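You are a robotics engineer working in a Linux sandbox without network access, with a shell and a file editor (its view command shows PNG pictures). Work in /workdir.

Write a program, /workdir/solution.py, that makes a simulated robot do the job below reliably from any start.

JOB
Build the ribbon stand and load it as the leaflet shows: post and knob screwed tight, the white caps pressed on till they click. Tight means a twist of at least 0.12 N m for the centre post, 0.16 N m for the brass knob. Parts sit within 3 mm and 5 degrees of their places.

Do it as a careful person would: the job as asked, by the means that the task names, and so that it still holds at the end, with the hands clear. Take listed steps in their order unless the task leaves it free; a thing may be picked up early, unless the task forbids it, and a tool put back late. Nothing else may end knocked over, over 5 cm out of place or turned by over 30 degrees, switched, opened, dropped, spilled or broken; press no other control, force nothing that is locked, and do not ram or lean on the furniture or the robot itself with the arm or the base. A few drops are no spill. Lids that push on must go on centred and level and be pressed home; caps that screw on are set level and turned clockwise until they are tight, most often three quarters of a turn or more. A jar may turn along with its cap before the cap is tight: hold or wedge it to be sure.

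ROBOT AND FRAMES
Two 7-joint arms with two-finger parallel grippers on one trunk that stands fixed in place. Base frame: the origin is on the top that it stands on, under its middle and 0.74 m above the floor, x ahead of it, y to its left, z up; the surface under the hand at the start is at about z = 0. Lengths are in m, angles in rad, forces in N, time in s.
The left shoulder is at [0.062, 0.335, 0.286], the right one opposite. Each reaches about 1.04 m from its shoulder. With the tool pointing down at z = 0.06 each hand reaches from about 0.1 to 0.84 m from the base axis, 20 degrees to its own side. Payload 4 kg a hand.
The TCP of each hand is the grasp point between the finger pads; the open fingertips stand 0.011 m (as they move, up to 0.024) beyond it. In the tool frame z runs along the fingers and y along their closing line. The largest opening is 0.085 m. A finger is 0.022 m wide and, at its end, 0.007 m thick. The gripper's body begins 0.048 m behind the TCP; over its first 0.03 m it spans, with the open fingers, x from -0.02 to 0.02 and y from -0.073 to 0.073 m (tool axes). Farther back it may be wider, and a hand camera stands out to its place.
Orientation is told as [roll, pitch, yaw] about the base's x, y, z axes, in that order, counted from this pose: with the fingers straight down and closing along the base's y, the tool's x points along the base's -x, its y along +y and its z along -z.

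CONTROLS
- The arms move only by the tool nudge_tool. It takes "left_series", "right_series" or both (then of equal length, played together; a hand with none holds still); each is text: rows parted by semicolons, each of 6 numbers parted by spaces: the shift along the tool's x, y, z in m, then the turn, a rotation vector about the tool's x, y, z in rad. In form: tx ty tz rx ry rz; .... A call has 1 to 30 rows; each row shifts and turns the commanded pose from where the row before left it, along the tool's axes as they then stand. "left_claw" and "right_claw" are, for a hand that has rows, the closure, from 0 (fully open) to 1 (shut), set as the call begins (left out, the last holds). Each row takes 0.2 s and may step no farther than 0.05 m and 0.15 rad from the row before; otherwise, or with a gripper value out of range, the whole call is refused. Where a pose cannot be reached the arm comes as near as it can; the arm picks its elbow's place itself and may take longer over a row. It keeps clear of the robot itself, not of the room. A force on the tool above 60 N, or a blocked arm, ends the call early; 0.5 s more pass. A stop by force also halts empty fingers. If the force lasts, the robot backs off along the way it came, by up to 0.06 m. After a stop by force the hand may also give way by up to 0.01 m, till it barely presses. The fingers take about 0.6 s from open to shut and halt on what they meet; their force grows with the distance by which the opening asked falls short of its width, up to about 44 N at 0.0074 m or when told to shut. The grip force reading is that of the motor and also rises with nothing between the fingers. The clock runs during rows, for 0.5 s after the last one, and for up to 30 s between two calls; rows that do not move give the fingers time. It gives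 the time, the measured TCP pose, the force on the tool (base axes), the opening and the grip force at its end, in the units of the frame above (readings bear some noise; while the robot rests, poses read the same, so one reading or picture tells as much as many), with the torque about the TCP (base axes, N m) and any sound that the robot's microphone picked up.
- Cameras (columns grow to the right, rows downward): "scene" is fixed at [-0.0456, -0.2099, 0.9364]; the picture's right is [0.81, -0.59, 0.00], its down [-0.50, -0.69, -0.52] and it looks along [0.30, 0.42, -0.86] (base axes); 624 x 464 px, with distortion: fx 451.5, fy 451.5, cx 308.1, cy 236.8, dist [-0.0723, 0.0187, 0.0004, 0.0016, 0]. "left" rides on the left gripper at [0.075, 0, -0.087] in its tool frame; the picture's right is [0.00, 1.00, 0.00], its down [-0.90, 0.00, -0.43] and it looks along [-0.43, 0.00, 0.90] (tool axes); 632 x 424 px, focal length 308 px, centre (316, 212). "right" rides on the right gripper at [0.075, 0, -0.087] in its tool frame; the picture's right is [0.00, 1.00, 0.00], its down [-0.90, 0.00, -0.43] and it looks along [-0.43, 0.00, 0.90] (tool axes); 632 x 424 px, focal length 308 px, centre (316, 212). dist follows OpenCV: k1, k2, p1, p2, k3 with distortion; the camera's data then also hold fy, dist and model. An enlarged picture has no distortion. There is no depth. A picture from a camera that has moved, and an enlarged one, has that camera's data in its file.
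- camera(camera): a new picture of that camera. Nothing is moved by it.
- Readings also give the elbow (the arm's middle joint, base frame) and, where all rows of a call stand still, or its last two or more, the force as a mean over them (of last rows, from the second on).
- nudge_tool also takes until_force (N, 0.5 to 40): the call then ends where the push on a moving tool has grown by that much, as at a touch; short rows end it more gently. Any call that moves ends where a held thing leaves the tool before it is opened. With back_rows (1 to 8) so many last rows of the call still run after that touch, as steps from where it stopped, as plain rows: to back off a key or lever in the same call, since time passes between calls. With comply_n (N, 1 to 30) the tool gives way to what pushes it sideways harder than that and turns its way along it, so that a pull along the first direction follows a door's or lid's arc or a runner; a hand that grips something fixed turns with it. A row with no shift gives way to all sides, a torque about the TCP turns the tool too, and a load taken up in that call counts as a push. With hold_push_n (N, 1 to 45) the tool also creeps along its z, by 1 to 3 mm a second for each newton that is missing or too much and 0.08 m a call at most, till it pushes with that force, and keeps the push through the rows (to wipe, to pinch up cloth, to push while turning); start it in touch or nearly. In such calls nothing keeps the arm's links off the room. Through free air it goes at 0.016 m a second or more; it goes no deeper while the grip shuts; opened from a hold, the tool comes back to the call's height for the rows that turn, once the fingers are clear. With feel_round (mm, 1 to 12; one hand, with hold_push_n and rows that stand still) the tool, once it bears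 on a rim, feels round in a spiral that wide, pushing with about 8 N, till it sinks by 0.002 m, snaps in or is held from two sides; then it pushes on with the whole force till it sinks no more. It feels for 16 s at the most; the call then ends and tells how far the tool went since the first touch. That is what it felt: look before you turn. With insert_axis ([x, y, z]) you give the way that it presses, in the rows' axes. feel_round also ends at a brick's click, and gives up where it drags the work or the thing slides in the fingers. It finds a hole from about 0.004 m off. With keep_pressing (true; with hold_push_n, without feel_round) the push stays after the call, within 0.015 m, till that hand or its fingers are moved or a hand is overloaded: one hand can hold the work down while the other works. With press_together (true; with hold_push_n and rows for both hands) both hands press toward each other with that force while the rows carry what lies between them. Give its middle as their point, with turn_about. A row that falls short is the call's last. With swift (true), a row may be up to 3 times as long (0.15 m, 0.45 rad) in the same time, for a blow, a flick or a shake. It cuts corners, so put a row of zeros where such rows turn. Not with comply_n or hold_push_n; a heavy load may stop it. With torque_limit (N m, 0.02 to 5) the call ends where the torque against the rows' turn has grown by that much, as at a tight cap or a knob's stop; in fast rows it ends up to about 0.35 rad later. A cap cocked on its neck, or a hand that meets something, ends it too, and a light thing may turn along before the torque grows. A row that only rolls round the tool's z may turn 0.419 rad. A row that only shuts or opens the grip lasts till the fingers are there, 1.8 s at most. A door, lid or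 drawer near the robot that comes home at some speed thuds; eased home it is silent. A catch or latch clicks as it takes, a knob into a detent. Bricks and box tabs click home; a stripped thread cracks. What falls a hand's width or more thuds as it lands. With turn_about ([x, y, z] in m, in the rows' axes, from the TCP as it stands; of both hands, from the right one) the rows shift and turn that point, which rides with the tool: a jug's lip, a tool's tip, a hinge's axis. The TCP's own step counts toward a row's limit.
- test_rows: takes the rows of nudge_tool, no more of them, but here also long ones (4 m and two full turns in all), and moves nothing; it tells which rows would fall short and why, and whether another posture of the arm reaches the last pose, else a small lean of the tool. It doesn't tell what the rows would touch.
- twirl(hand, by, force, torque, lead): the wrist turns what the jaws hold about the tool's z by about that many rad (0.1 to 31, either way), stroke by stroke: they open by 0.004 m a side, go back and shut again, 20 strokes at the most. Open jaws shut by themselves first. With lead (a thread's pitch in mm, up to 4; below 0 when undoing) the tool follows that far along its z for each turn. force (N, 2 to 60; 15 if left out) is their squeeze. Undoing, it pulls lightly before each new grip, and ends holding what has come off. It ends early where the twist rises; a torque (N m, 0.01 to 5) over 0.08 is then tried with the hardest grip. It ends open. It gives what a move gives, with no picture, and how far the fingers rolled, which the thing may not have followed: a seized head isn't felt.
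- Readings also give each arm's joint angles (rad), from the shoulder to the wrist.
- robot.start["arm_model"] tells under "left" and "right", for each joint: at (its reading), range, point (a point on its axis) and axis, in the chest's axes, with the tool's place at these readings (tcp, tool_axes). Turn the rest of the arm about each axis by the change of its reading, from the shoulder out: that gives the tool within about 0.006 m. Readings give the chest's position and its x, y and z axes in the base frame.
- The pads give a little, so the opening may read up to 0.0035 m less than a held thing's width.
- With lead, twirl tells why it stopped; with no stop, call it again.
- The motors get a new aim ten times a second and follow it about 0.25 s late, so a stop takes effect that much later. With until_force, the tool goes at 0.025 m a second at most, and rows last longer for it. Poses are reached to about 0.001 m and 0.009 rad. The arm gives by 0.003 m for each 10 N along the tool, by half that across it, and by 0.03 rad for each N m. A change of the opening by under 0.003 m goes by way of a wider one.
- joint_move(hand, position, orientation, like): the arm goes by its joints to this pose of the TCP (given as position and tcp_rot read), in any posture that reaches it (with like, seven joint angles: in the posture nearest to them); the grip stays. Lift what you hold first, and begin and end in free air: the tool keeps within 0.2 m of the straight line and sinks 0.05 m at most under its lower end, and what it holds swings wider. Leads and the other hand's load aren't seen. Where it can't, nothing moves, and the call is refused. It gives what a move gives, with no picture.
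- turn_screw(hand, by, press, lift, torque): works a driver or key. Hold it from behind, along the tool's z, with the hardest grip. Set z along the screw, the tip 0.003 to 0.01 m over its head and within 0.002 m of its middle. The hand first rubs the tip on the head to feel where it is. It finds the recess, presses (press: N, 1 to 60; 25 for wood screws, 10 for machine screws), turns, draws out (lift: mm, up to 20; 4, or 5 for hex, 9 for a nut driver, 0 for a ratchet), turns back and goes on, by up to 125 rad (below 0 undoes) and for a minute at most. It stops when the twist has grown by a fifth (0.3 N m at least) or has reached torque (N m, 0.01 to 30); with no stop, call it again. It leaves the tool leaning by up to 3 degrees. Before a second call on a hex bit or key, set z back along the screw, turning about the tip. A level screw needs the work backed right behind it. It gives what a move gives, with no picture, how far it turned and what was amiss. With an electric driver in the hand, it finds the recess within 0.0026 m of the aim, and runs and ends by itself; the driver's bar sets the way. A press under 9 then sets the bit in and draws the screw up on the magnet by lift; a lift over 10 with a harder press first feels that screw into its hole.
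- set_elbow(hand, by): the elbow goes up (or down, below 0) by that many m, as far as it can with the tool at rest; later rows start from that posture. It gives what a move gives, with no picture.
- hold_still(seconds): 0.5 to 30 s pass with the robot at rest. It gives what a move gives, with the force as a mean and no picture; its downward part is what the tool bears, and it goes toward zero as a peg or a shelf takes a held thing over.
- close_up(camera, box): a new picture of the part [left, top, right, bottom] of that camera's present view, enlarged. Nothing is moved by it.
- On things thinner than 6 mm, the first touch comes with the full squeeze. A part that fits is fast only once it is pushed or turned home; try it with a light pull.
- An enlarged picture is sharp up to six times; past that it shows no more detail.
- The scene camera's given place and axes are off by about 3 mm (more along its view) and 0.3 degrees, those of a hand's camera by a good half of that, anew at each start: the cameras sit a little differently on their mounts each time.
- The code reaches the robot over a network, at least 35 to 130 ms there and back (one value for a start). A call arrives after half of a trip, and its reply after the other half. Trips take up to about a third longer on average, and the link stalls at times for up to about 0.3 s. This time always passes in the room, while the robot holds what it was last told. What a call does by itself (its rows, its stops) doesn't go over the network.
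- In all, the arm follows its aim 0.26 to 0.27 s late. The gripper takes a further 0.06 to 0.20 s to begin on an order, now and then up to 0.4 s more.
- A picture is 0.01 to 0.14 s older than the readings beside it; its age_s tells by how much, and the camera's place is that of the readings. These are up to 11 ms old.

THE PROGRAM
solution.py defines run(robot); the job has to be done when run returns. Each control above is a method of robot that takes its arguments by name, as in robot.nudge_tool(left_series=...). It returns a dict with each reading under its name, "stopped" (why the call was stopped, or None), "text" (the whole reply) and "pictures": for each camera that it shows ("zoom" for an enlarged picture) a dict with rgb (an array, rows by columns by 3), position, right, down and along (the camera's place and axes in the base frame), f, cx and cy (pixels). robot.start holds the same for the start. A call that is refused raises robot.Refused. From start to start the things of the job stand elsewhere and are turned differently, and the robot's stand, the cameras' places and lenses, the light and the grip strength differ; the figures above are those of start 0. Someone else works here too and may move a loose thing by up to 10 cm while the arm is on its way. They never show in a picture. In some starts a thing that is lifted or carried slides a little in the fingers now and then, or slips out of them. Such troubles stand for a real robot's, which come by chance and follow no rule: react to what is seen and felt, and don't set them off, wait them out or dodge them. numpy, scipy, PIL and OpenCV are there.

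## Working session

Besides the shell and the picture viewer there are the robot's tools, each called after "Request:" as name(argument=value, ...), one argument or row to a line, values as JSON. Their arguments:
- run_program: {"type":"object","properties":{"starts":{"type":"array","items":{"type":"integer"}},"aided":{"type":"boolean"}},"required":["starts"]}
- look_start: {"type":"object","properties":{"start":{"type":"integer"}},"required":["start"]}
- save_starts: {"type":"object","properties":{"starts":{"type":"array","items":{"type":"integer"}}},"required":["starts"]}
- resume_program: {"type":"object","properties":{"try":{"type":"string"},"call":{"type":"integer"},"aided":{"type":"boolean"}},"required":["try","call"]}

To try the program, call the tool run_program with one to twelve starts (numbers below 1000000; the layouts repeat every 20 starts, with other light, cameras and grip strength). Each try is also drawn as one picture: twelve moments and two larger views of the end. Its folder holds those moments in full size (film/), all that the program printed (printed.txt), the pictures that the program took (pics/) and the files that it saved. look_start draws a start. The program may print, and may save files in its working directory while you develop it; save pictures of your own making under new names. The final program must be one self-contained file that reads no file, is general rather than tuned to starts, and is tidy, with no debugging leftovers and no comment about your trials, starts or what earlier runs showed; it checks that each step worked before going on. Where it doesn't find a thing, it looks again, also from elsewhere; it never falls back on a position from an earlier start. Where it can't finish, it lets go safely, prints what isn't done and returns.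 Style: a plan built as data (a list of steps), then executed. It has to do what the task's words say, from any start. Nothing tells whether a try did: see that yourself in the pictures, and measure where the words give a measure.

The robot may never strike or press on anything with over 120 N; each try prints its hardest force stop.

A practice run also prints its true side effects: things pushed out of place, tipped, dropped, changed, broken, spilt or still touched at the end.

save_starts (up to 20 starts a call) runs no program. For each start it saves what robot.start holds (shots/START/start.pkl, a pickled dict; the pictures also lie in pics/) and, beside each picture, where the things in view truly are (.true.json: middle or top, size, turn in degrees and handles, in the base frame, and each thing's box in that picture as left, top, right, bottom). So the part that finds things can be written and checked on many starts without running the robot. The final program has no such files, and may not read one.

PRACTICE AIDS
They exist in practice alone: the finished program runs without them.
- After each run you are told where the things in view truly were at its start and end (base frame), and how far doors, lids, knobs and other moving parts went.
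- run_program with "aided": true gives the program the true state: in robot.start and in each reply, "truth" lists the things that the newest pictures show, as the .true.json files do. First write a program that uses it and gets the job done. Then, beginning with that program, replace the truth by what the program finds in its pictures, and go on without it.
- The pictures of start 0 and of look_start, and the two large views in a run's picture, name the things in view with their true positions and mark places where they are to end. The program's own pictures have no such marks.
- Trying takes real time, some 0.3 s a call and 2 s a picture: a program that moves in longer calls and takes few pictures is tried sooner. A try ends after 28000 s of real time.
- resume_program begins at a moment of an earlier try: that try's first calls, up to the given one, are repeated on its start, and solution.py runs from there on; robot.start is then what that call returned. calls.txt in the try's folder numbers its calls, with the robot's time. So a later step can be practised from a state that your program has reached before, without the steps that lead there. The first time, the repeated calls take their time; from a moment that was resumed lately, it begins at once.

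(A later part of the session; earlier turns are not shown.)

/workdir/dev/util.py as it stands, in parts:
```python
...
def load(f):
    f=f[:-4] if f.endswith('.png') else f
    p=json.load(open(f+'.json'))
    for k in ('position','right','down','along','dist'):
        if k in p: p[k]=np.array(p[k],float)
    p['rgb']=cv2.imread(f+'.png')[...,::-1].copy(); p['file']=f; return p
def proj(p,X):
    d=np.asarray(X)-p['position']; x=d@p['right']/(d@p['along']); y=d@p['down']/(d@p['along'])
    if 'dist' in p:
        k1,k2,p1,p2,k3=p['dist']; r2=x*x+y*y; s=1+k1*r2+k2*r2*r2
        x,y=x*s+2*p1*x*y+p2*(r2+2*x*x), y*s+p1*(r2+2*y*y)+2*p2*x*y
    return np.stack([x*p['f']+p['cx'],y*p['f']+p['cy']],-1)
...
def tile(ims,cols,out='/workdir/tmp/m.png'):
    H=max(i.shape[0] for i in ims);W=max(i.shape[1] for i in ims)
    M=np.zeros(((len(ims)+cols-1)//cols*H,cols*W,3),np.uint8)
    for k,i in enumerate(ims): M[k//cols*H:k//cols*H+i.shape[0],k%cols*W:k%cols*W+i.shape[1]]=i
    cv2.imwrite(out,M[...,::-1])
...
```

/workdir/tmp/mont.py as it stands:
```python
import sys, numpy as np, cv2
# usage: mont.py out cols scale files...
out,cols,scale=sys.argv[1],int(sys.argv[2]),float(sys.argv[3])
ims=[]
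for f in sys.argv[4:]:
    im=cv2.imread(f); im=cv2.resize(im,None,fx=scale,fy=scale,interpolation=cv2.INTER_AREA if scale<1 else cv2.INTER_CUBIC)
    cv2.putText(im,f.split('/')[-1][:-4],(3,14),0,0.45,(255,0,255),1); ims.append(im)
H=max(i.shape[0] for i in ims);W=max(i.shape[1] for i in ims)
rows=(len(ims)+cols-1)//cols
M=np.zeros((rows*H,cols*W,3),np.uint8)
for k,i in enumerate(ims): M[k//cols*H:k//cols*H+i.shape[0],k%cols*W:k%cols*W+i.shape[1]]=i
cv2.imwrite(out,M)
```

Request:
run_program(
  starts=[100,101,103,108,109,110,112,116,118,119],
  aided=true,
)

```text
start 100: the program ran to its end; ended at 18 s after 16 calls; force stops 0; side effects: none; picture: runs/015_start100/film.png
truly, at the start (base frame, m): stand peg middle [0.42, 0.57, 0.076], turned -90.0 degrees; stand peg middle [0.42, 0.52, 0.076], turned -90.0 degrees; stand peg middle [0.42, 0.47, 0.076], turned -90.0 degrees; ribbon spool middle [0.342, 0.0, 0.02], turned 41.0 degrees; ribbon spool middle [0.413, -0.188, 0.013], turned 110.0 degrees; tape roll middle [0.351, -0.081, 0.02], turned -26.0 degrees; tape roll middle [0.198, 0.007, 0.02], turned 32.0 degrees; tape roll middle [0.546, -0.036, 0.013], turned 14.0 degrees; twine bobbin middle [0.34, 0.083, 0.02], turned 11.0 degrees; twine bobbin middle [0.428, -0.015, 0.02], turned 34.0 degrees; twine bobbin middle [0.436, 0.096, 0.02], turned -146.0 degrees; top plate middle [0.289, 0.532, 0.027], turned -80.0 degrees; centre post middle [0.42, 0.415, 0.066], turned -90.0 degrees; peg cap middle [0.504, 0.555, 0.01], turned 176.0 degrees; peg cap middle [0.353, 0.419, 0.017], turned -42.0 degrees; peg cap middle [0.125, 0.274, 0.01], turned 55.0 degrees
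truly, at the end (base frame, m): stand peg middle [0.42, 0.57, 0.076], turned -90.0 degrees; stand peg middle [0.42, 0.52, 0.076], turned -90.0 degrees; stand peg middle [0.42, 0.47, 0.076], turned -90.0 degrees; ribbon spool middle [0.342, 0.0, 0.02], turned 41.0 degrees; ribbon spool middle [0.413, -0.188, 0.013], turned 110.0 degrees; tape roll middle [0.351, -0.081, 0.02], turned -26.0 degrees; tape roll middle [0.198, 0.007, 0.02], turned 32.0 degrees; tape roll middle [0.546, -0.036, 0.013], turned 14.0 degrees; twine bobbin middle [0.34, 0.083, 0.02], turned 11.0 degrees; twine bobbin middle [0.428, -0.015, 0.02], turned 34.0 degrees; twine bobbin middle [0.436, 0.096, 0.02], turned -146.0 degrees; top plate middle [0.289, 0.532, 0.027], turned -80.0 degrees; centre post middle [0.42, 0.415, 0.066], turned -90.0 degrees; peg cap middle [0.504, 0.555, 0.01], turned 176.0 degrees; peg cap middle [0.353, 0.419, 0.017], turned -42.0 degrees; peg cap middle [0.125, 0.274, 0.01], turned 55.0 degrees

start 101: the program ran to its end; ended at 18 s after 16 calls; force stops 0; side effects: none; picture: runs/015_start101/film.png
truly, at the start (base frame, m): stand peg middle [0.42, 0.57, 0.076], turned -90.0 degrees; stand peg middle [0.42, 0.52, 0.076], turned -90.0 degrees; stand peg middle [0.42, 0.47, 0.076], turned -90.0 degrees; ribbon spool middle [0.393, 0.098, 0.02], turned -153.0 degrees; ribbon spool middle [0.2, -0.071, 0.02], turned -30.0 degrees; ribbon spool middle [0.406, -0.016, 0.02], turned 40.0 degrees; tape roll middle [0.443, -0.194, 0.013], turned 119.0 degrees; tape roll middle [0.175, 0.293, 0.017], turned -33.0 degrees; tape roll middle [0.563, -0.073, 0.013], turned -113.0 degrees; twine bobbin middle [0.091, 0.087, 0.013], turned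 -115.0 degrees; twine bobbin middle [0.158, 0.014, 0.013], turned 32.0 degrees; twine bobbin middle [0.285, -0.001, 0.02], turned 100.0 degrees; top plate middle [0.289, 0.532, 0.027], turned -80.0 degrees; centre post middle [0.42, 0.415, 0.066], turned -90.0 degrees; peg cap middle [0.296, 0.075, 0.017], turned -169.0 degrees; peg cap middle [0.548, 0.52, 0.01], turned -111.0 degrees
truly, at the end (base frame, m): stand peg middle [0.42, 0.57, 0.076], turned -90.0 degrees; stand peg middle [0.42, 0.52, 0.076], turned -90.0 degrees; stand peg middle [0.42, 0.47, 0.076], turned -90.0 degrees; ribbon spool middle [0.393, 0.098, 0.02], turned -153.0 degrees; ribbon spool middle [0.2, -0.071, 0.02], turned -30.0 degrees; ribbon spool middle [0.406, -0.016, 0.02], turned 40.0 degrees; tape roll middle [0.443, -0.194, 0.013], turned 119.0 degrees; tape roll middle [0.175, 0.293, 0.017], turned -33.0 degrees; tape roll middle [0.563, -0.073, 0.013], turned -113.0 degrees; twine bobbin middle [0.091, 0.087, 0.013], turned -115.0 degrees; twine bobbin middle [0.158, 0.014, 0.013], turned 32.0 degrees; twine bobbin middle [0.285, -0.001, 0.02], turned 100.0 degrees; top plate middle [0.289, 0.532, 0.027], turned -80.0 degrees; centre post middle [0.42, 0.415, 0.066], turned -90.0 degrees; peg cap middle [0.296, 0.075, 0.017], turned -169.0 degrees; peg cap middle [0.548, 0.52, 0.01], turned -111.0 degrees

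start 103: the program ran to its end; ended at 24 s after 17 calls; force stops 0; side effects: none; picture: runs/015_start103/film.png
truly, at the start (base frame, m): stand peg middle [0.42, 0.27, 0.076], turned -90.0 degrees; stand peg middle [0.42, 0.22, 0.076], turned -90.0 degrees; stand peg middle [0.42, 0.17, 0.076], turned -90.0 degrees; ribbon spool middle [0.254, -0.495, 0.013], turned -21.0 degrees; ribbon spool middle [0.405, -0.423, 0.02], turned -23.0 degrees; ribbon spool middle [0.431, -0.22, 0.02], turned -31.0 degrees; tape roll middle [0.137, -0.145, 0.013], turned 127.0 degrees; tape roll middle [0.178, -0.034, 0.017], turned -174.0 degrees; tape roll middle [0.316, -0.303, 0.02], turned -35.0 degrees; twine bobbin middle [0.437, -0.326, 0.02], turned -174.0 degrees; twine bobbin middle [0.345, -0.197, 0.02], turned -65.0 degrees; twine bobbin middle [0.588, -0.299, 0.013], turned 100.0 degrees; top plate middle [0.289, 0.232, 0.027], turned -80.0 degrees; centre post middle [0.42, 0.115, 0.066], turned -90.0 degrees; peg cap middle [0.318, 0.081, 0.017], turned 2.0 degrees; peg cap middle [0.53, 0.248, 0.01], turned -103.0 degrees
truly, at the end (base frame, m): stand peg middle [0.42, 0.27, 0.076], turned -90.0 degrees; stand peg middle [0.42, 0.22, 0.076], turned -90.0 degrees; stand peg middle [0.42, 0.17, 0.076], turned -90.0 degrees; ribbon spool middle [0.254, -0.495, 0.013], turned -21.0 degrees; ribbon spool middle [0.405, -0.423, 0.02], turned -23.0 degrees; ribbon spool middle [0.431, -0.22, 0.02], turned -31.0 degrees; tape roll middle [0.137, -0.145, 0.013], turned 127.0 degrees; tape roll middle [0.178, -0.034, 0.017], turned -174.0 degrees; tape roll middle [0.316, -0.303, 0.02], turned -35.0 degrees; twine bobbin middle [0.437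, -0.326, 0.02], turned -174.0 degrees; twine bobbin middle [0.345, -0.197, 0.02], turned -65.0 degrees; twine bobbin middle [0.588, -0.299, 0.013], turned 100.0 degrees; top plate middle [0.289, 0.232, 0.027], turned -80.0 degrees; centre post middle [0.42, 0.115, 0.066], turned -90.0 degrees; peg cap middle [0.318, 0.081, 0.017], turned 2.0 degrees; peg cap middle [0.53, 0.248, 0.01], turned -103.0 degrees

start 108: the program ran to its end; ended at 18 s after 16 calls; force stops 0; side effects: none; picture: runs/015_start108/film.png
truly, at the start (base frame, m): stand peg middle [0.42, 0.47, 0.076], turned -90.0 degrees; stand peg middle [0.42, 0.42, 0.076], turned -90.0 degrees; stand peg middle [0.42, 0.37, 0.076], turned -90.0 degrees; ribbon spool middle [0.504, -0.222, 0.013], turned 106.0 degrees; ribbon spool middle [0.174, 0.004, 0.017], turned -61.0 degrees; ribbon spool middle [0.37, -0.269, 0.013], turned 99.0 degrees; tape roll middle [0.144, -0.22, 0.013], turned 147.0 degrees; tape roll middle [0.168, 0.218, 0.013], turned 91.0 degrees; tape roll middle [0.263, 0.006, 0.02], turned -44.0 degrees; twine bobbin middle [0.445, 0.1, 0.02], turned 12.0 degrees; twine bobbin middle [0.205, -0.079, 0.02], turned -117.0 degrees; twine bobbin middle [0.286, -0.109, 0.02], turned -20.0 degrees; top plate middle [0.289, 0.432, 0.027], turned -80.0 degrees; centre post middle [0.42, 0.315, 0.066], turned -90.0 degrees; peg cap middle [0.559, 0.502, 0.01], turned 64.0 degrees; peg cap middle [0.212, 0.33, 0.017], turned 30.0 degrees
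truly, at the end (base frame, m): stand peg middle [0.42, 0.47, 0.076], turned -90.0 degrees; stand peg middle [0.42, 0.42, 0.076], turned -90.0 degrees; stand peg middle [0.42, 0.37, 0.076], turned -90.0 degrees; ribbon spool middle [0.504, -0.222, 0.013], turned 106.0 degrees; ribbon spool middle [0.174, 0.004, 0.017], turned -61.0 degrees; ribbon spool middle [0.37, -0.269, 0.013], turned 99.0 degrees; tape roll middle [0.144, -0.22, 0.013], turned 147.0 degrees; tape roll middle [0.168, 0.218, 0.013], turned 91.0 degrees; tape roll middle [0.263, 0.006, 0.02], turned -44.0 degrees; twine bobbin middle [0.445, 0.1, 0.02], turned 12.0 degrees; twine bobbin middle [0.205, -0.079, 0.02], turned -117.0 degrees; twine bobbin middle [0.286, -0.109, 0.02], turned -20.0 degrees; top plate middle [0.289, 0.432, 0.027], turned -80.0 degrees; centre post middle [0.42, 0.315, 0.066], turned -90.0 degrees; peg cap middle [0.212, 0.33, 0.017], turned 30.0 degrees; peg cap middle [0.185, 0.094, 0.013], turned 151.0 degrees

start 109: the program ran to its end; ended at 19 s after 16 calls; force stops 0; side effects: none; picture: runs/015_start109/film.png
truly, at the start (base frame, m): stand peg middle [0.42, 0.47, 0.076], turned -90.0 degrees; stand peg middle [0.42, 0.42, 0.076], turned -90.0 degrees; stand peg middle [0.42, 0.37, 0.076], turned -90.0 degrees; ribbon spool middle [0.33, -0.092, 0.02], turned -90.0 degrees; ribbon spool middle [0.443, -0.177, 0.02], turned -139.0 degrees; ribbon spool middle [0.452, 0.171, 0.02], turned -90.0 degrees; tape roll middle [0.216, -0.018, 0.02], turned -99.0 degrees; tape roll middle [0.33, -0.008, 0.02], turned -90.0 degrees; tape roll middle [0.458, -0.273, 0.013], turned -150.0 degrees; twine bobbin middle [0.095, -0.173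, 0.013], turned 123.0 degrees; twine bobbin middle [0.35, -0.173, 0.02], turned 13.0 degrees; twine bobbin middle [0.438, -0.038, 0.02], turned -46.0 degrees; top plate middle [0.289, 0.432, 0.027], turned -80.0 degrees; centre post middle [0.42, 0.315, 0.066], turned -90.0 degrees; peg cap middle [0.177, 0.066, 0.01], turned 87.0 degrees; peg cap middle [0.529, 0.39, 0.01], turned -54.0 degrees
truly, at the end (base frame, m): stand peg middle [0.42, 0.47, 0.076], turned -90.0 degrees; stand peg middle [0.42, 0.42, 0.076], turned -90.0 degrees; stand peg middle [0.42, 0.37, 0.076], turned -90.0 degrees; ribbon spool middle [0.33, -0.092, 0.02], turned -90.0 degrees; ribbon spool middle [0.443, -0.177, 0.02], turned -139.0 degrees; ribbon spool middle [0.452, 0.171, 0.02], turned -90.0 degrees; tape roll middle [0.216, -0.018, 0.02], turned -99.0 degrees; tape roll middle [0.33, -0.008, 0.02], turned -90.0 degrees; tape roll middle [0.458, -0.273, 0.013], turned -150.0 degrees; twine bobbin middle [0.095, -0.173, 0.013], turned 123.0 degrees; twine bobbin middle [0.35, -0.173, 0.02], turned 13.0 degrees; twine bobbin middle [0.438, -0.038, 0.02], turned -46.0 degrees; top plate middle [0.289, 0.432, 0.027], turned -80.0 degrees; centre post middle [0.42, 0.315, 0.066], turned -90.0 degrees; peg cap middle [0.177, 0.066, 0.01], turned 87.0 degrees; peg cap middle [0.529, 0.39, 0.01], turned -54.0 degrees

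start 110: the program ran to its end; ended at 18 s after 16 calls; force stops 0; side effects: none; picture: runs/015_start110/film.png
truly, at the start (base frame, m): stand peg middle [0.37, 0.42, 0.076], turned -90.0 degrees; stand peg middle [0.37, 0.37, 0.076], turned -90.0 degrees; stand peg middle [0.37, 0.32, 0.076], turned -90.0 degrees; ribbon spool middle [0.139, -0.272, 0.019], turned 91.0 degrees; ribbon spool middle [0.437, -0.196, 0.017], turned 75.0 degrees; ribbon spool middle [0.359, -0.115, 0.02], turned 102.0 degrees; tape roll middle [0.394, -0.333, 0.013], turned 165.0 degrees; tape roll middle [0.118, -0.072, 0.013], turned 116.0 degrees; tape roll middle [0.4, 0.009, 0.02], turned 102.0 degrees; twine bobbin middle [0.269, -0.348, 0.013], turned -32.0 degrees; twine bobbin middle [0.077, -0.172, 0.013], turned -15.0 degrees; twine bobbin middle [0.203, -0.116, 0.02], turned -133.0 degrees; top plate middle [0.239, 0.382, 0.027], turned -80.0 degrees; centre post middle [0.37, 0.265, 0.066], turned -90.0 degrees; peg cap middle [0.427, 0.374, 0.013], turned -45.0 degrees; peg cap middle [0.129, 0.12, 0.01], turned 178.0 degrees
truly, at the end (base frame, m): stand peg middle [0.37, 0.42, 0.076], turned -90.0 degrees; stand peg middle [0.37, 0.37, 0.076], turned -90.0 degrees; stand peg middle [0.37, 0.32, 0.076], turned -90.0 degrees; ribbon spool middle [0.139, -0.272, 0.019], turned 91.0 degrees; ribbon spool middle [0.437, -0.196, 0.017], turned 75.0 degrees; ribbon spool middle [0.359, -0.115, 0.02], turned 102.0 degrees; tape roll middle [0.394, -0.333, 0.013], turned 165.0 degrees; tape roll middle [0.118, -0.072, 0.013], turned 116.0 degrees; tape roll middle [0.4, 0.009, 0.02], turned 102.0 degrees; twine bobbin middle [0.269, -0.348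, 0.013], turned -32.0 degrees; twine bobbin middle [0.077, -0.172, 0.013], turned -15.0 degrees; twine bobbin middle [0.203, -0.116, 0.02], turned -133.0 degrees; top plate middle [0.239, 0.382, 0.027], turned -80.0 degrees; centre post middle [0.37, 0.265, 0.066], turned -90.0 degrees; peg cap middle [0.11, 0.251, 0.01], turned 34.0 degrees; peg cap middle [0.427, 0.374, 0.013], turned -45.0 degrees

start 112: the program ran to its end; ended at 18 s after 16 calls; force stops 0; side effects: none; picture: runs/015_start112/film.png
truly, at the start (base frame, m): stand peg middle [0.42, 0.57, 0.076], turned -90.0 degrees; stand peg middle [0.42, 0.52, 0.076], turned -90.0 degrees; stand peg middle [0.42, 0.47, 0.076], turned -90.0 degrees; ribbon spool middle [0.172, 0.084, 0.017], turned -88.0 degrees; ribbon spool middle [0.184, -0.112, 0.018], turned 26.0 degrees; ribbon spool middle [0.139, 0.166, 0.013], turned -120.0 degrees; tape roll middle [0.41, 0.097, 0.02], turned 163.0 degrees; tape roll middle [0.297, 0.045, 0.02], turned -50.0 degrees; tape roll middle [0.209, -0.011, 0.02], turned 48.0 degrees; twine bobbin middle [0.369, -0.197, 0.013], turned -91.0 degrees; twine bobbin middle [0.552, -0.082, 0.013], turned 44.0 degrees; twine bobbin middle [0.498, -0.19, 0.013], turned 113.0 degrees; top plate middle [0.289, 0.532, 0.027], turned -80.0 degrees; centre post middle [0.42, 0.415, 0.066], turned -90.0 degrees; peg cap middle [0.541, 0.548, 0.01], turned 114.0 degrees; peg cap middle [0.23, 0.11, 0.017], turned 3.0 degrees
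truly, at the end (base frame, m): stand peg middle [0.42, 0.57, 0.076], turned -90.0 degrees; stand peg middle [0.42, 0.52, 0.076], turned -90.0 degrees; stand peg middle [0.42, 0.47, 0.076], turned -90.0 degrees; ribbon spool middle [0.172, 0.084, 0.017], turned -88.0 degrees; ribbon spool middle [0.184, -0.112, 0.018], turned 26.0 degrees; ribbon spool middle [0.139, 0.166, 0.013], turned -120.0 degrees; tape roll middle [0.41, 0.097, 0.02], turned 163.0 degrees; tape roll middle [0.297, 0.045, 0.02], turned -50.0 degrees; tape roll middle [0.209, -0.011, 0.02], turned 48.0 degrees; twine bobbin middle [0.369, -0.197, 0.013], turned -91.0 degrees; twine bobbin middle [0.552, -0.082, 0.013], turned 44.0 degrees; twine bobbin middle [0.498, -0.19, 0.013], turned 113.0 degrees; top plate middle [0.289, 0.532, 0.027], turned -80.0 degrees; centre post middle [0.42, 0.415, 0.066], turned -90.0 degrees; peg cap middle [0.541, 0.548, 0.01], turned 114.0 degrees; peg cap middle [0.23, 0.11, 0.017], turned 3.0 degrees

start 116: the program ran to its end; ended at 18 s after 16 calls; force stops 0; side effects: none; picture: runs/015_start116/film.png
truly, at the start (base frame, m): stand peg middle [0.42, 0.57, 0.076], turned -90.0 degrees; stand peg middle [0.42, 0.52, 0.076], turned -90.0 degrees; stand peg middle [0.42, 0.47, 0.076], turned -90.0 degrees; ribbon spool middle [0.332, -0.147, 0.017], turned -9.0 degrees; ribbon spool middle [0.452, 0.078, 0.02], turned 170.0 degrees; ribbon spool middle [0.357, -0.056, 0.02], turned -45.0 degrees; tape roll middle [0.543, -0.105, 0.013], turned 48.0 degrees; tape roll middle [0.538, -0.022, 0.013], turned -119.0 degrees; tape roll middle [0.319, 0.101, 0.02], turned 25.0 degrees; twine bobbin middle [0.167, 0.079,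 0.013], turned -142.0 degrees; twine bobbin middle [0.174, 0.171, 0.013], turned 51.0 degrees; top plate middle [0.289, 0.532, 0.027], turned -80.0 degrees; centre post middle [0.42, 0.415, 0.066], turned -90.0 degrees; peg cap middle [0.448, 0.64, 0.013], turned -149.0 degrees; peg cap middle [0.182, 0.312, 0.01], turned 118.0 degrees; peg cap middle [0.494, 0.592, 0.01], turned -55.0 degrees
truly, at the end (base frame, m): stand peg middle [0.42, 0.57, 0.076], turned -90.0 degrees; stand peg middle [0.42, 0.52, 0.076], turned -90.0 degrees; stand peg middle [0.42, 0.47, 0.076], turned -90.0 degrees; ribbon spool middle [0.332, -0.147, 0.017], turned -9.0 degrees; ribbon spool middle [0.452, 0.078, 0.02], turned 170.0 degrees; ribbon spool middle [0.357, -0.056, 0.02], turned -45.0 degrees; tape roll middle [0.543, -0.105, 0.013], turned 48.0 degrees; tape roll middle [0.538, -0.022, 0.013], turned -119.0 degrees; tape roll middle [0.319, 0.101, 0.02], turned 25.0 degrees; twine bobbin middle [0.167, 0.079, 0.013], turned -142.0 degrees; twine bobbin middle [0.174, 0.171, 0.013], turned 51.0 degrees; top plate middle [0.289, 0.532, 0.027], turned -80.0 degrees; centre post middle [0.42, 0.415, 0.066], turned -90.0 degrees; peg cap middle [0.448, 0.64, 0.013], turned -149.0 degrees; peg cap middle [0.182, 0.312, 0.01], turned 118.0 degrees; peg cap middle [0.494, 0.592, 0.01], turned -55.0 degrees

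start 118: the program ran to its end; ended at 19 s after 16 calls; force stops 0; side effects: none; picture: runs/015_start118/film.png
truly, at the start (base frame, m): stand peg middle [0.42, 0.57, 0.076], turned -90.0 degrees; stand peg middle [0.42, 0.52, 0.076], turned -90.0 degrees; stand peg middle [0.42, 0.47, 0.076], turned -90.0 degrees; ribbon spool middle [0.259, -0.006, 0.02], turned 119.0 degrees; ribbon spool middle [0.433, -0.179, 0.013], turned 77.0 degrees; ribbon spool middle [0.378, 0.105, 0.02], turned -87.0 degrees; tape roll middle [0.152, -0.094, 0.013], turned -122.0 degrees; tape roll middle [0.056, 0.108, 0.013], turned -135.0 degrees; tape roll middle [0.454, 0.306, 0.02], turned -14.0 degrees; twine bobbin middle [0.135, 0.074, 0.013], turned -80.0 degrees; twine bobbin middle [0.146, 0.163, 0.013], turned 159.0 degrees; twine bobbin middle [0.334, -0.116, 0.02], turned -67.0 degrees; top plate middle [0.289, 0.532, 0.027], turned -80.0 degrees; centre post middle [0.42, 0.415, 0.066], turned -90.0 degrees; peg cap middle [0.447, 0.224, 0.017], turned 43.0 degrees; peg cap middle [0.128, 0.269, 0.01], turned 96.0 degrees
truly, at the end (base frame, m): stand peg middle [0.42, 0.57, 0.076], turned -90.0 degrees; stand peg middle [0.42, 0.52, 0.076], turned -90.0 degrees; stand peg middle [0.42, 0.47, 0.076], turned -90.0 degrees; ribbon spool middle [0.259, -0.006, 0.02], turned 119.0 degrees; ribbon spool middle [0.433, -0.179, 0.013], turned 77.0 degrees; ribbon spool middle [0.378, 0.105, 0.02], turned -87.0 degrees; tape roll middle [0.152, -0.094, 0.013], turned -122.0 degrees; tape roll middle [0.056, 0.108, 0.013], turned -135.0 degrees; tape roll middle [0.454, 0.306, 0.02], turned -14.0 degrees; twine bobbin middle [0.135, 0.074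, 0.013], turned -80.0 degrees; twine bobbin middle [0.146, 0.163, 0.013], turned 159.0 degrees; twine bobbin middle [0.334, -0.116, 0.02], turned -67.0 degrees; top plate middle [0.289, 0.532, 0.027], turned -80.0 degrees; centre post middle [0.42, 0.415, 0.066], turned -90.0 degrees; peg cap middle [0.447, 0.224, 0.017], turned 43.0 degrees; peg cap middle [0.128, 0.269, 0.01], turned 96.0 degrees

start 119: the program ran to its end; ended at 19 s after 16 calls; force stops 0; side effects: none; picture: runs/015_start119/film.png
truly, at the start (base frame, m): stand peg middle [0.42, 0.57, 0.076], turned -90.0 degrees; stand peg middle [0.42, 0.52, 0.076], turned -90.0 degrees; stand peg middle [0.42, 0.47, 0.076], turned -90.0 degrees; ribbon spool middle [0.175, 0.072, 0.017], turned -164.0 degrees; ribbon spool middle [0.416, -0.076, 0.02], turned -90.0 degrees; ribbon spool middle [0.242, -0.1, 0.02], turned -38.0 degrees; tape roll middle [0.343, 0.082, 0.02], turned 26.0 degrees; tape roll middle [0.171, 0.322, 0.016], turned 1.0 degrees; tape roll middle [0.474, -0.18, 0.013], turned 140.0 degrees; twine bobbin middle [0.457, 0.046, 0.02], turned 58.0 degrees; twine bobbin middle [0.33, -0.093, 0.02], turned 139.0 degrees; twine bobbin middle [0.507, -0.09, 0.013], turned 98.0 degrees; top plate middle [0.289, 0.532, 0.027], turned -80.0 degrees; centre post middle [0.42, 0.415, 0.066], turned -90.0 degrees; peg cap middle [0.137, 0.536, 0.01], turned -28.0 degrees; peg cap middle [0.515, 0.345, 0.01], turned 42.0 degrees
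truly, at the end (base frame, m): stand peg middle [0.42, 0.57, 0.076], turned -90.0 degrees; stand peg middle [0.42, 0.52, 0.076], turned -90.0 degrees; stand peg middle [0.42, 0.47, 0.076], turned -90.0 degrees; ribbon spool middle [0.242, -0.1, 0.02], turned -38.0 degrees; tape roll middle [0.343, 0.082, 0.02], turned 26.0 degrees; tape roll middle [0.171, 0.322, 0.016], turned 1.0 degrees; tape roll middle [0.474, -0.18, 0.013], turned 140.0 degrees; twine bobbin middle [0.457, 0.046, 0.02], turned 58.0 degrees; twine bobbin middle [0.507, -0.09, 0.013], turned 98.0 degrees; top plate middle [0.289, 0.532, 0.027], turned -80.0 degrees; centre post middle [0.42, 0.415, 0.066], turned -90.0 degrees; peg cap middle [0.137, 0.536, 0.01], turned -28.0 degrees; peg cap middle [0.515, 0.345, 0.01], turned 42.0 degrees; peg cap middle [0.498, 0.276, 0.01], turned 178.0 degrees; pink t-shirt middle [0.339, -0.325, 0.035], its own corners (two of the hem, then the upper outer ends) [[0.258, -0.321, 0.002], [0.334, -0.302, 0.001], [0.355, -0.423, 0.001], [0.278, -0.252, 0.003]], the middle of its top edge [0.431, -0.378, 0.002], 17% lying open; peg block middle [0.42, 0.492, 0.02], turned -90.0 degrees
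```

```bash
cd /workdir && cat > tmp/a.py <<'E'
import sys,pickle,glob; sys.path.insert(0,'dev')
from util import *
ims=[]
for f in sorted(glob.glob('runs/015_*/survey.pkl')):
    D=pickle.load(open(f,'rb')); mid=D[4]['p'][1]
    res=0.002
    Y,X=np.meshgrid(np.arange(mid+0.5,mid-0.68,-res),np.arange(0.72,-0.04,-res)); P=np.stack([X,Y,X*0+0.02],-1)
    best=np.full(X.shape,9.); out=np.zeros(X.shape+(3,),np.uint8)
    for d in D:
        p=d['pic']; uv=(proj(p,P)-0.5).astype(np.float32); im=cv2.remap(p['rgb'],uv[...,0],uv[...,1],cv2.INTER_LINEAR)
        c=np.abs(Y-p['position'][1]+0.04); m=c<best; out[m]=im[m]; best[m]=c[m]
    cv2.putText(out,f[14:17],(3,14),0,0.5,(255,0,255),1); ims.append(out)
tile(ims,3)
E
python tmp/a.py
```

```text
(no output)
```

View /workdir/tmp/m.png

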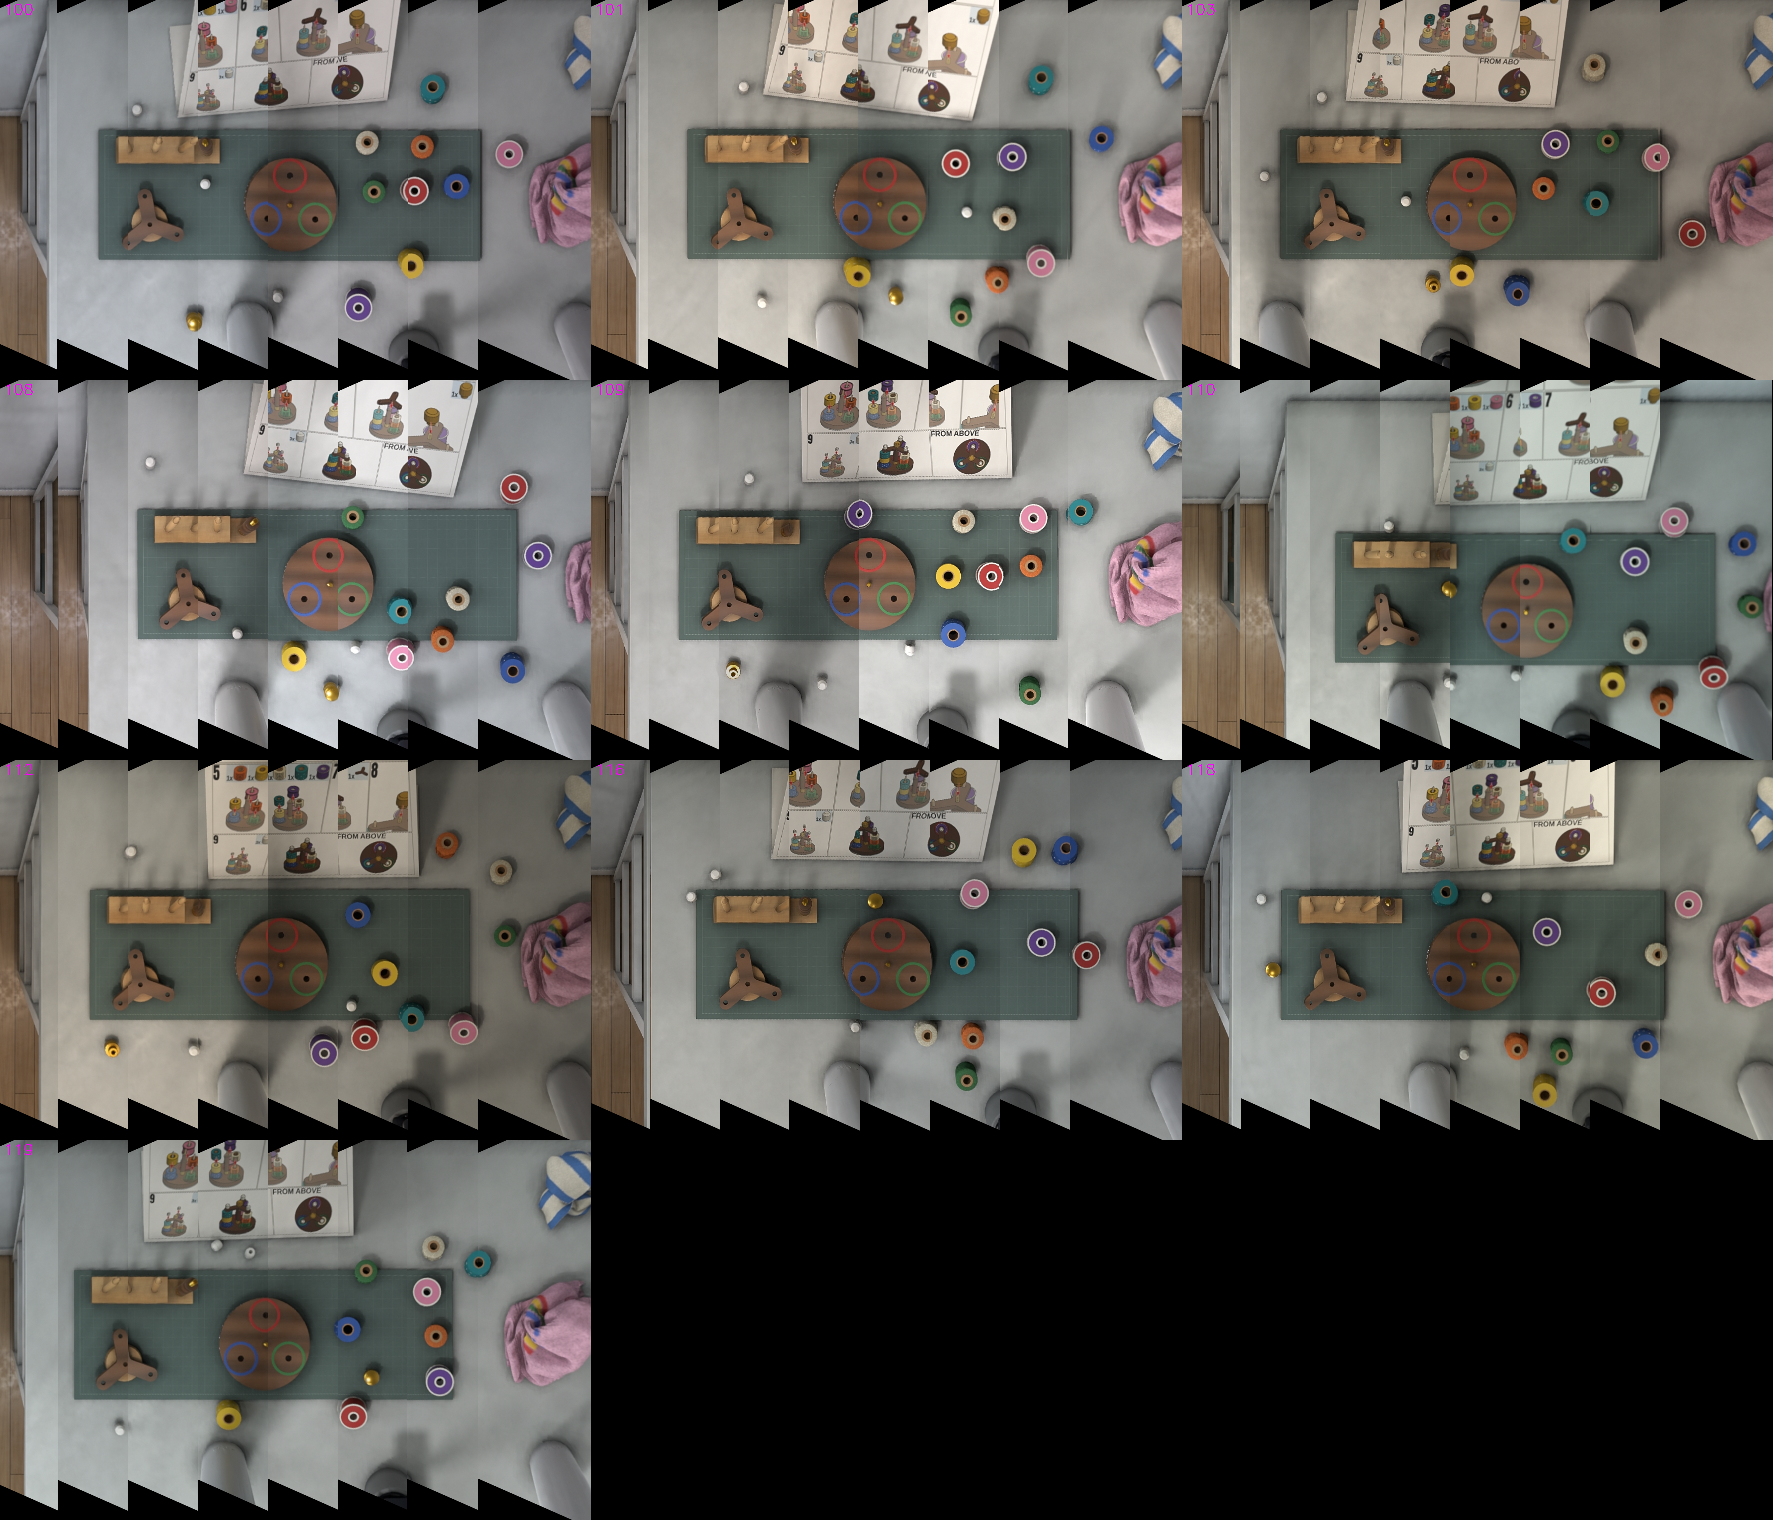

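```bash
cd /workdir && python tmp/mont.py tmp/m.png 5 0.55 runs/003_start5/pics/00{3,4,5,6,7,8,9}_zoom.png runs/003_start5/pics/010_zoom.png runs/004_start9/pics/*_zoom.png $(ls runs/008_start9/pics/*_zoom.png | head -8)
```

```text
(no output)
```

View /workdir/tmp/m.png

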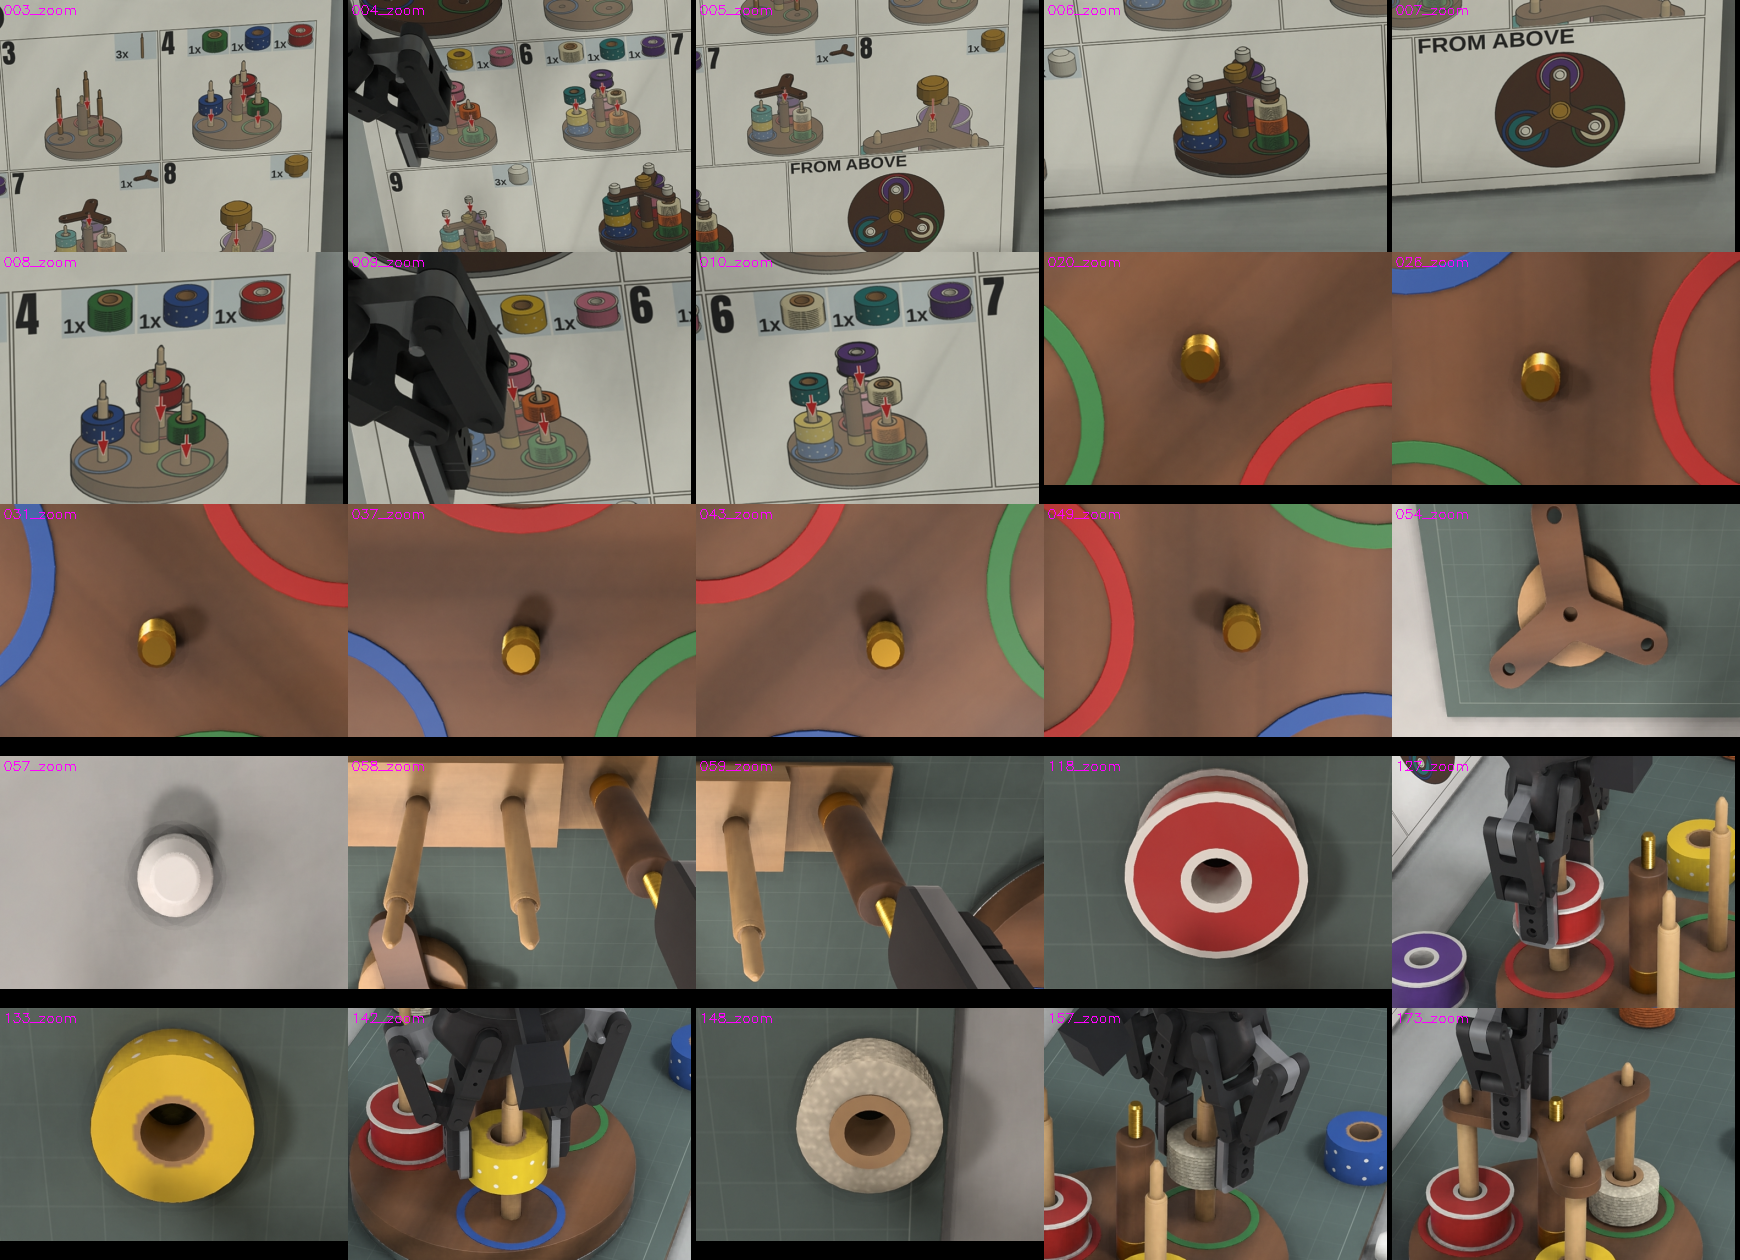

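```bash
cd /workdir && cat > tmp/a.py <<'E'
import sys,pickle,glob,time; sys.path.insert(0,'dev')
from util import *
ims=[]
def rays(p,uv):
    d=p['along']+((uv[:,:1]+.5-p['cx'])*p['right']+(uv[:,1:]+.5-p['cy'])*p['down'])/p['f']; return d/np.linalg.norm(d,axis=1,keepdims=True)
for f in sorted(glob.glob('runs/015_*/survey.pkl')):
    D=pickle.load(open(f,'rb')); mid=D[4]['p'][1]; t0=time.time()
    P=sorted([d['pic'] for d in D],key=lambda p:p['position'][1])
    sift=cv2.SIFT_create(contrastThreshold=0.01); F=[]
    for p in P:
        k,de=sift.detectAndCompute(cv2.cvtColor(p['rgb'],cv2.COLOR_RGB2GRAY),None); F.append((rays(p,np.array([x.pt for x in k])),de/np.linalg.norm(de,axis=1,keepdims=True)))
    X=[]
    for i in range(len(P)-1):
        (ra,da),(rb,db)=F[i],F[i+1]; a,b=P[i]['position'],P[i+1]['position']
        n=np.cross(ra,b-a); n/=np.linalg.norm(n,axis=1,keepdims=True)
        S=(da@db.T)*(np.abs(n@rb.T)<0.015); j=S.argmax(1); s=np.sort(S,1)[:,-2:]
        ok=(s[:,1]>0.85)&((1-s[:,1])<0.6*(1-s[:,0])); u,v=ra[ok],rb[j[ok]]
        c=(u*v).sum(1); t=((u@(b-a))-c*(v@(b-a)))/(1-c*c+1e-9); X.append((a+u*t[:,None])[(t>0.05)&(t<1.5)])
    X=np.concatenate(X)
    res=0.002
    Yg,Xg=np.meshgrid(np.arange(mid+0.5,mid-0.68,-res),np.arange(0.72,-0.04,-res)); G=np.stack([Xg,Yg,Xg*0],-1)
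    best=np.full(Xg.shape,9.); out=np.zeros(Xg.shape+(3,),np.uint8)
    for p in P:
        uv=(proj(p,G)-0.5).astype(np.float32); im=cv2.remap(p['rgb'],uv[...,0],uv[...,1],cv2.INTER_LINEAR)
        c=np.abs(Yg-p['position'][1]+0.04); m=c<best; out[m]=im[m]; best[m]=c[m]
    H=X[X[:,2]>0.012]; rng=np.random.default_rng(0); bi=None
    for _ in range(400):
        a,b,c=H[rng.choice(np.where(H[:,2]>0.04)[0],3,replace=False)]; n=np.cross(b-a,c-a); n/=np.linalg.norm(n)+1e-12
        if abs(n[2])>0.8: continue
        m=np.abs((H-a)@n)<0.004
        if np.linalg.norm(n)>.5 and(bi is None or m.sum()>bi.sum()): bi=m
    Q=H[bi]; c=Q.mean(0); n=np.linalg.svd(Q-c,full_matrices=False)[2][2]; n*=np.sign(n[2]); e=np.cross(n,[0,0,1]); e/=np.linalg.norm(e); up=np.cross(e,n); foot=c-up*c[2]/up[2]
    s=np.sort((Q-c)@e)
    print(f[14:17],len(X),len(Q),'tilt',np.degrees(np.arcsin(n[2])).round(1),'foot',foot,'ext',s[[0,2,-3,-1]],'len',(s[-1]-s[0]).round(3),'z',Q[:,2].min().round(3),Q[:,2].max().round(3),round(time.time()-t0,1))
    px=lambda x:(int((mid+0.5-x[1])/res),int((0.72-x[0])/res))
    for x,m in zip(H,bi): cv2.circle(out,px(x),1,(255,0,0) if m else (0,0,255) if x[2]>0.04 else (0,255,0),-1)
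    cv2.line(out,px(foot+e*s[0]),px(foot+e*s[-1]),(255,0,255),1)
    ims.append(out)
tile(ims[:9],3)
E
python tmp/a.py
```

```text
100 955 154 tilt 30.8 foot [0.5023 0.2709 0.    ] ext [-0.6107 -0.3119  0.199   0.2025] len 0.813 z 0.015 0.166 1.6
101 927 160 tilt 30.4 foot [0.5045 0.251  0.    ] ext [-0.1814 -0.18    0.2738  0.2758] len 0.457 z 0.012 0.164 1.7
103 779 85 tilt 29.3 foot [0.5181 0.0015 0.    ] ext [-0.2102 -0.2078  0.1833  0.1993] len 0.409 z 0.032 0.158 1.3
108 954 112 tilt 31.9 foot [0.5105 0.1157 0.    ] ext [-0.325  -0.2185  0.1666  0.1681] len 0.493 z 0.012 0.167 1.9
109 500 40 tilt 50.2 foot [ 0.2842 -0.2588  0.    ] ext [-0.1546 -0.1479  0.3657  0.372 ] len 0.527 z 0.017 0.128 1.7
110 771 116 tilt 30.6 foot [0.4752 0.0793 0.    ] ext [-0.2308 -0.2091  0.2014  0.3299] len 0.561 z 0.016 0.185 1.7
112 1013 144 tilt 29.7 foot [0.4863 0.2177 0.    ] ext [-0.4039 -0.2308  0.1719  0.1763] len 0.58 z 0.013 0.185 1.8
116 622 70 tilt 48.1 foot [ 0.2815 -0.1386  0.    ] ext [-0.1791 -0.1773  0.4919  0.5285] len 0.708 z 0.013 0.159 1.8
118 803 96 tilt 30.7 foot [0.5064 0.1518 0.    ] ext [-0.1674 -0.1606  0.2226  0.2384] len 0.406 z 0.012 0.163 1.9
119 1055 135 tilt 30.1 foot [0.5251 0.3126 0.    ] ext [-0.2114 -0.1983  0.1651  0.1676] len 0.379 z 0.013 0.161 1.7
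```

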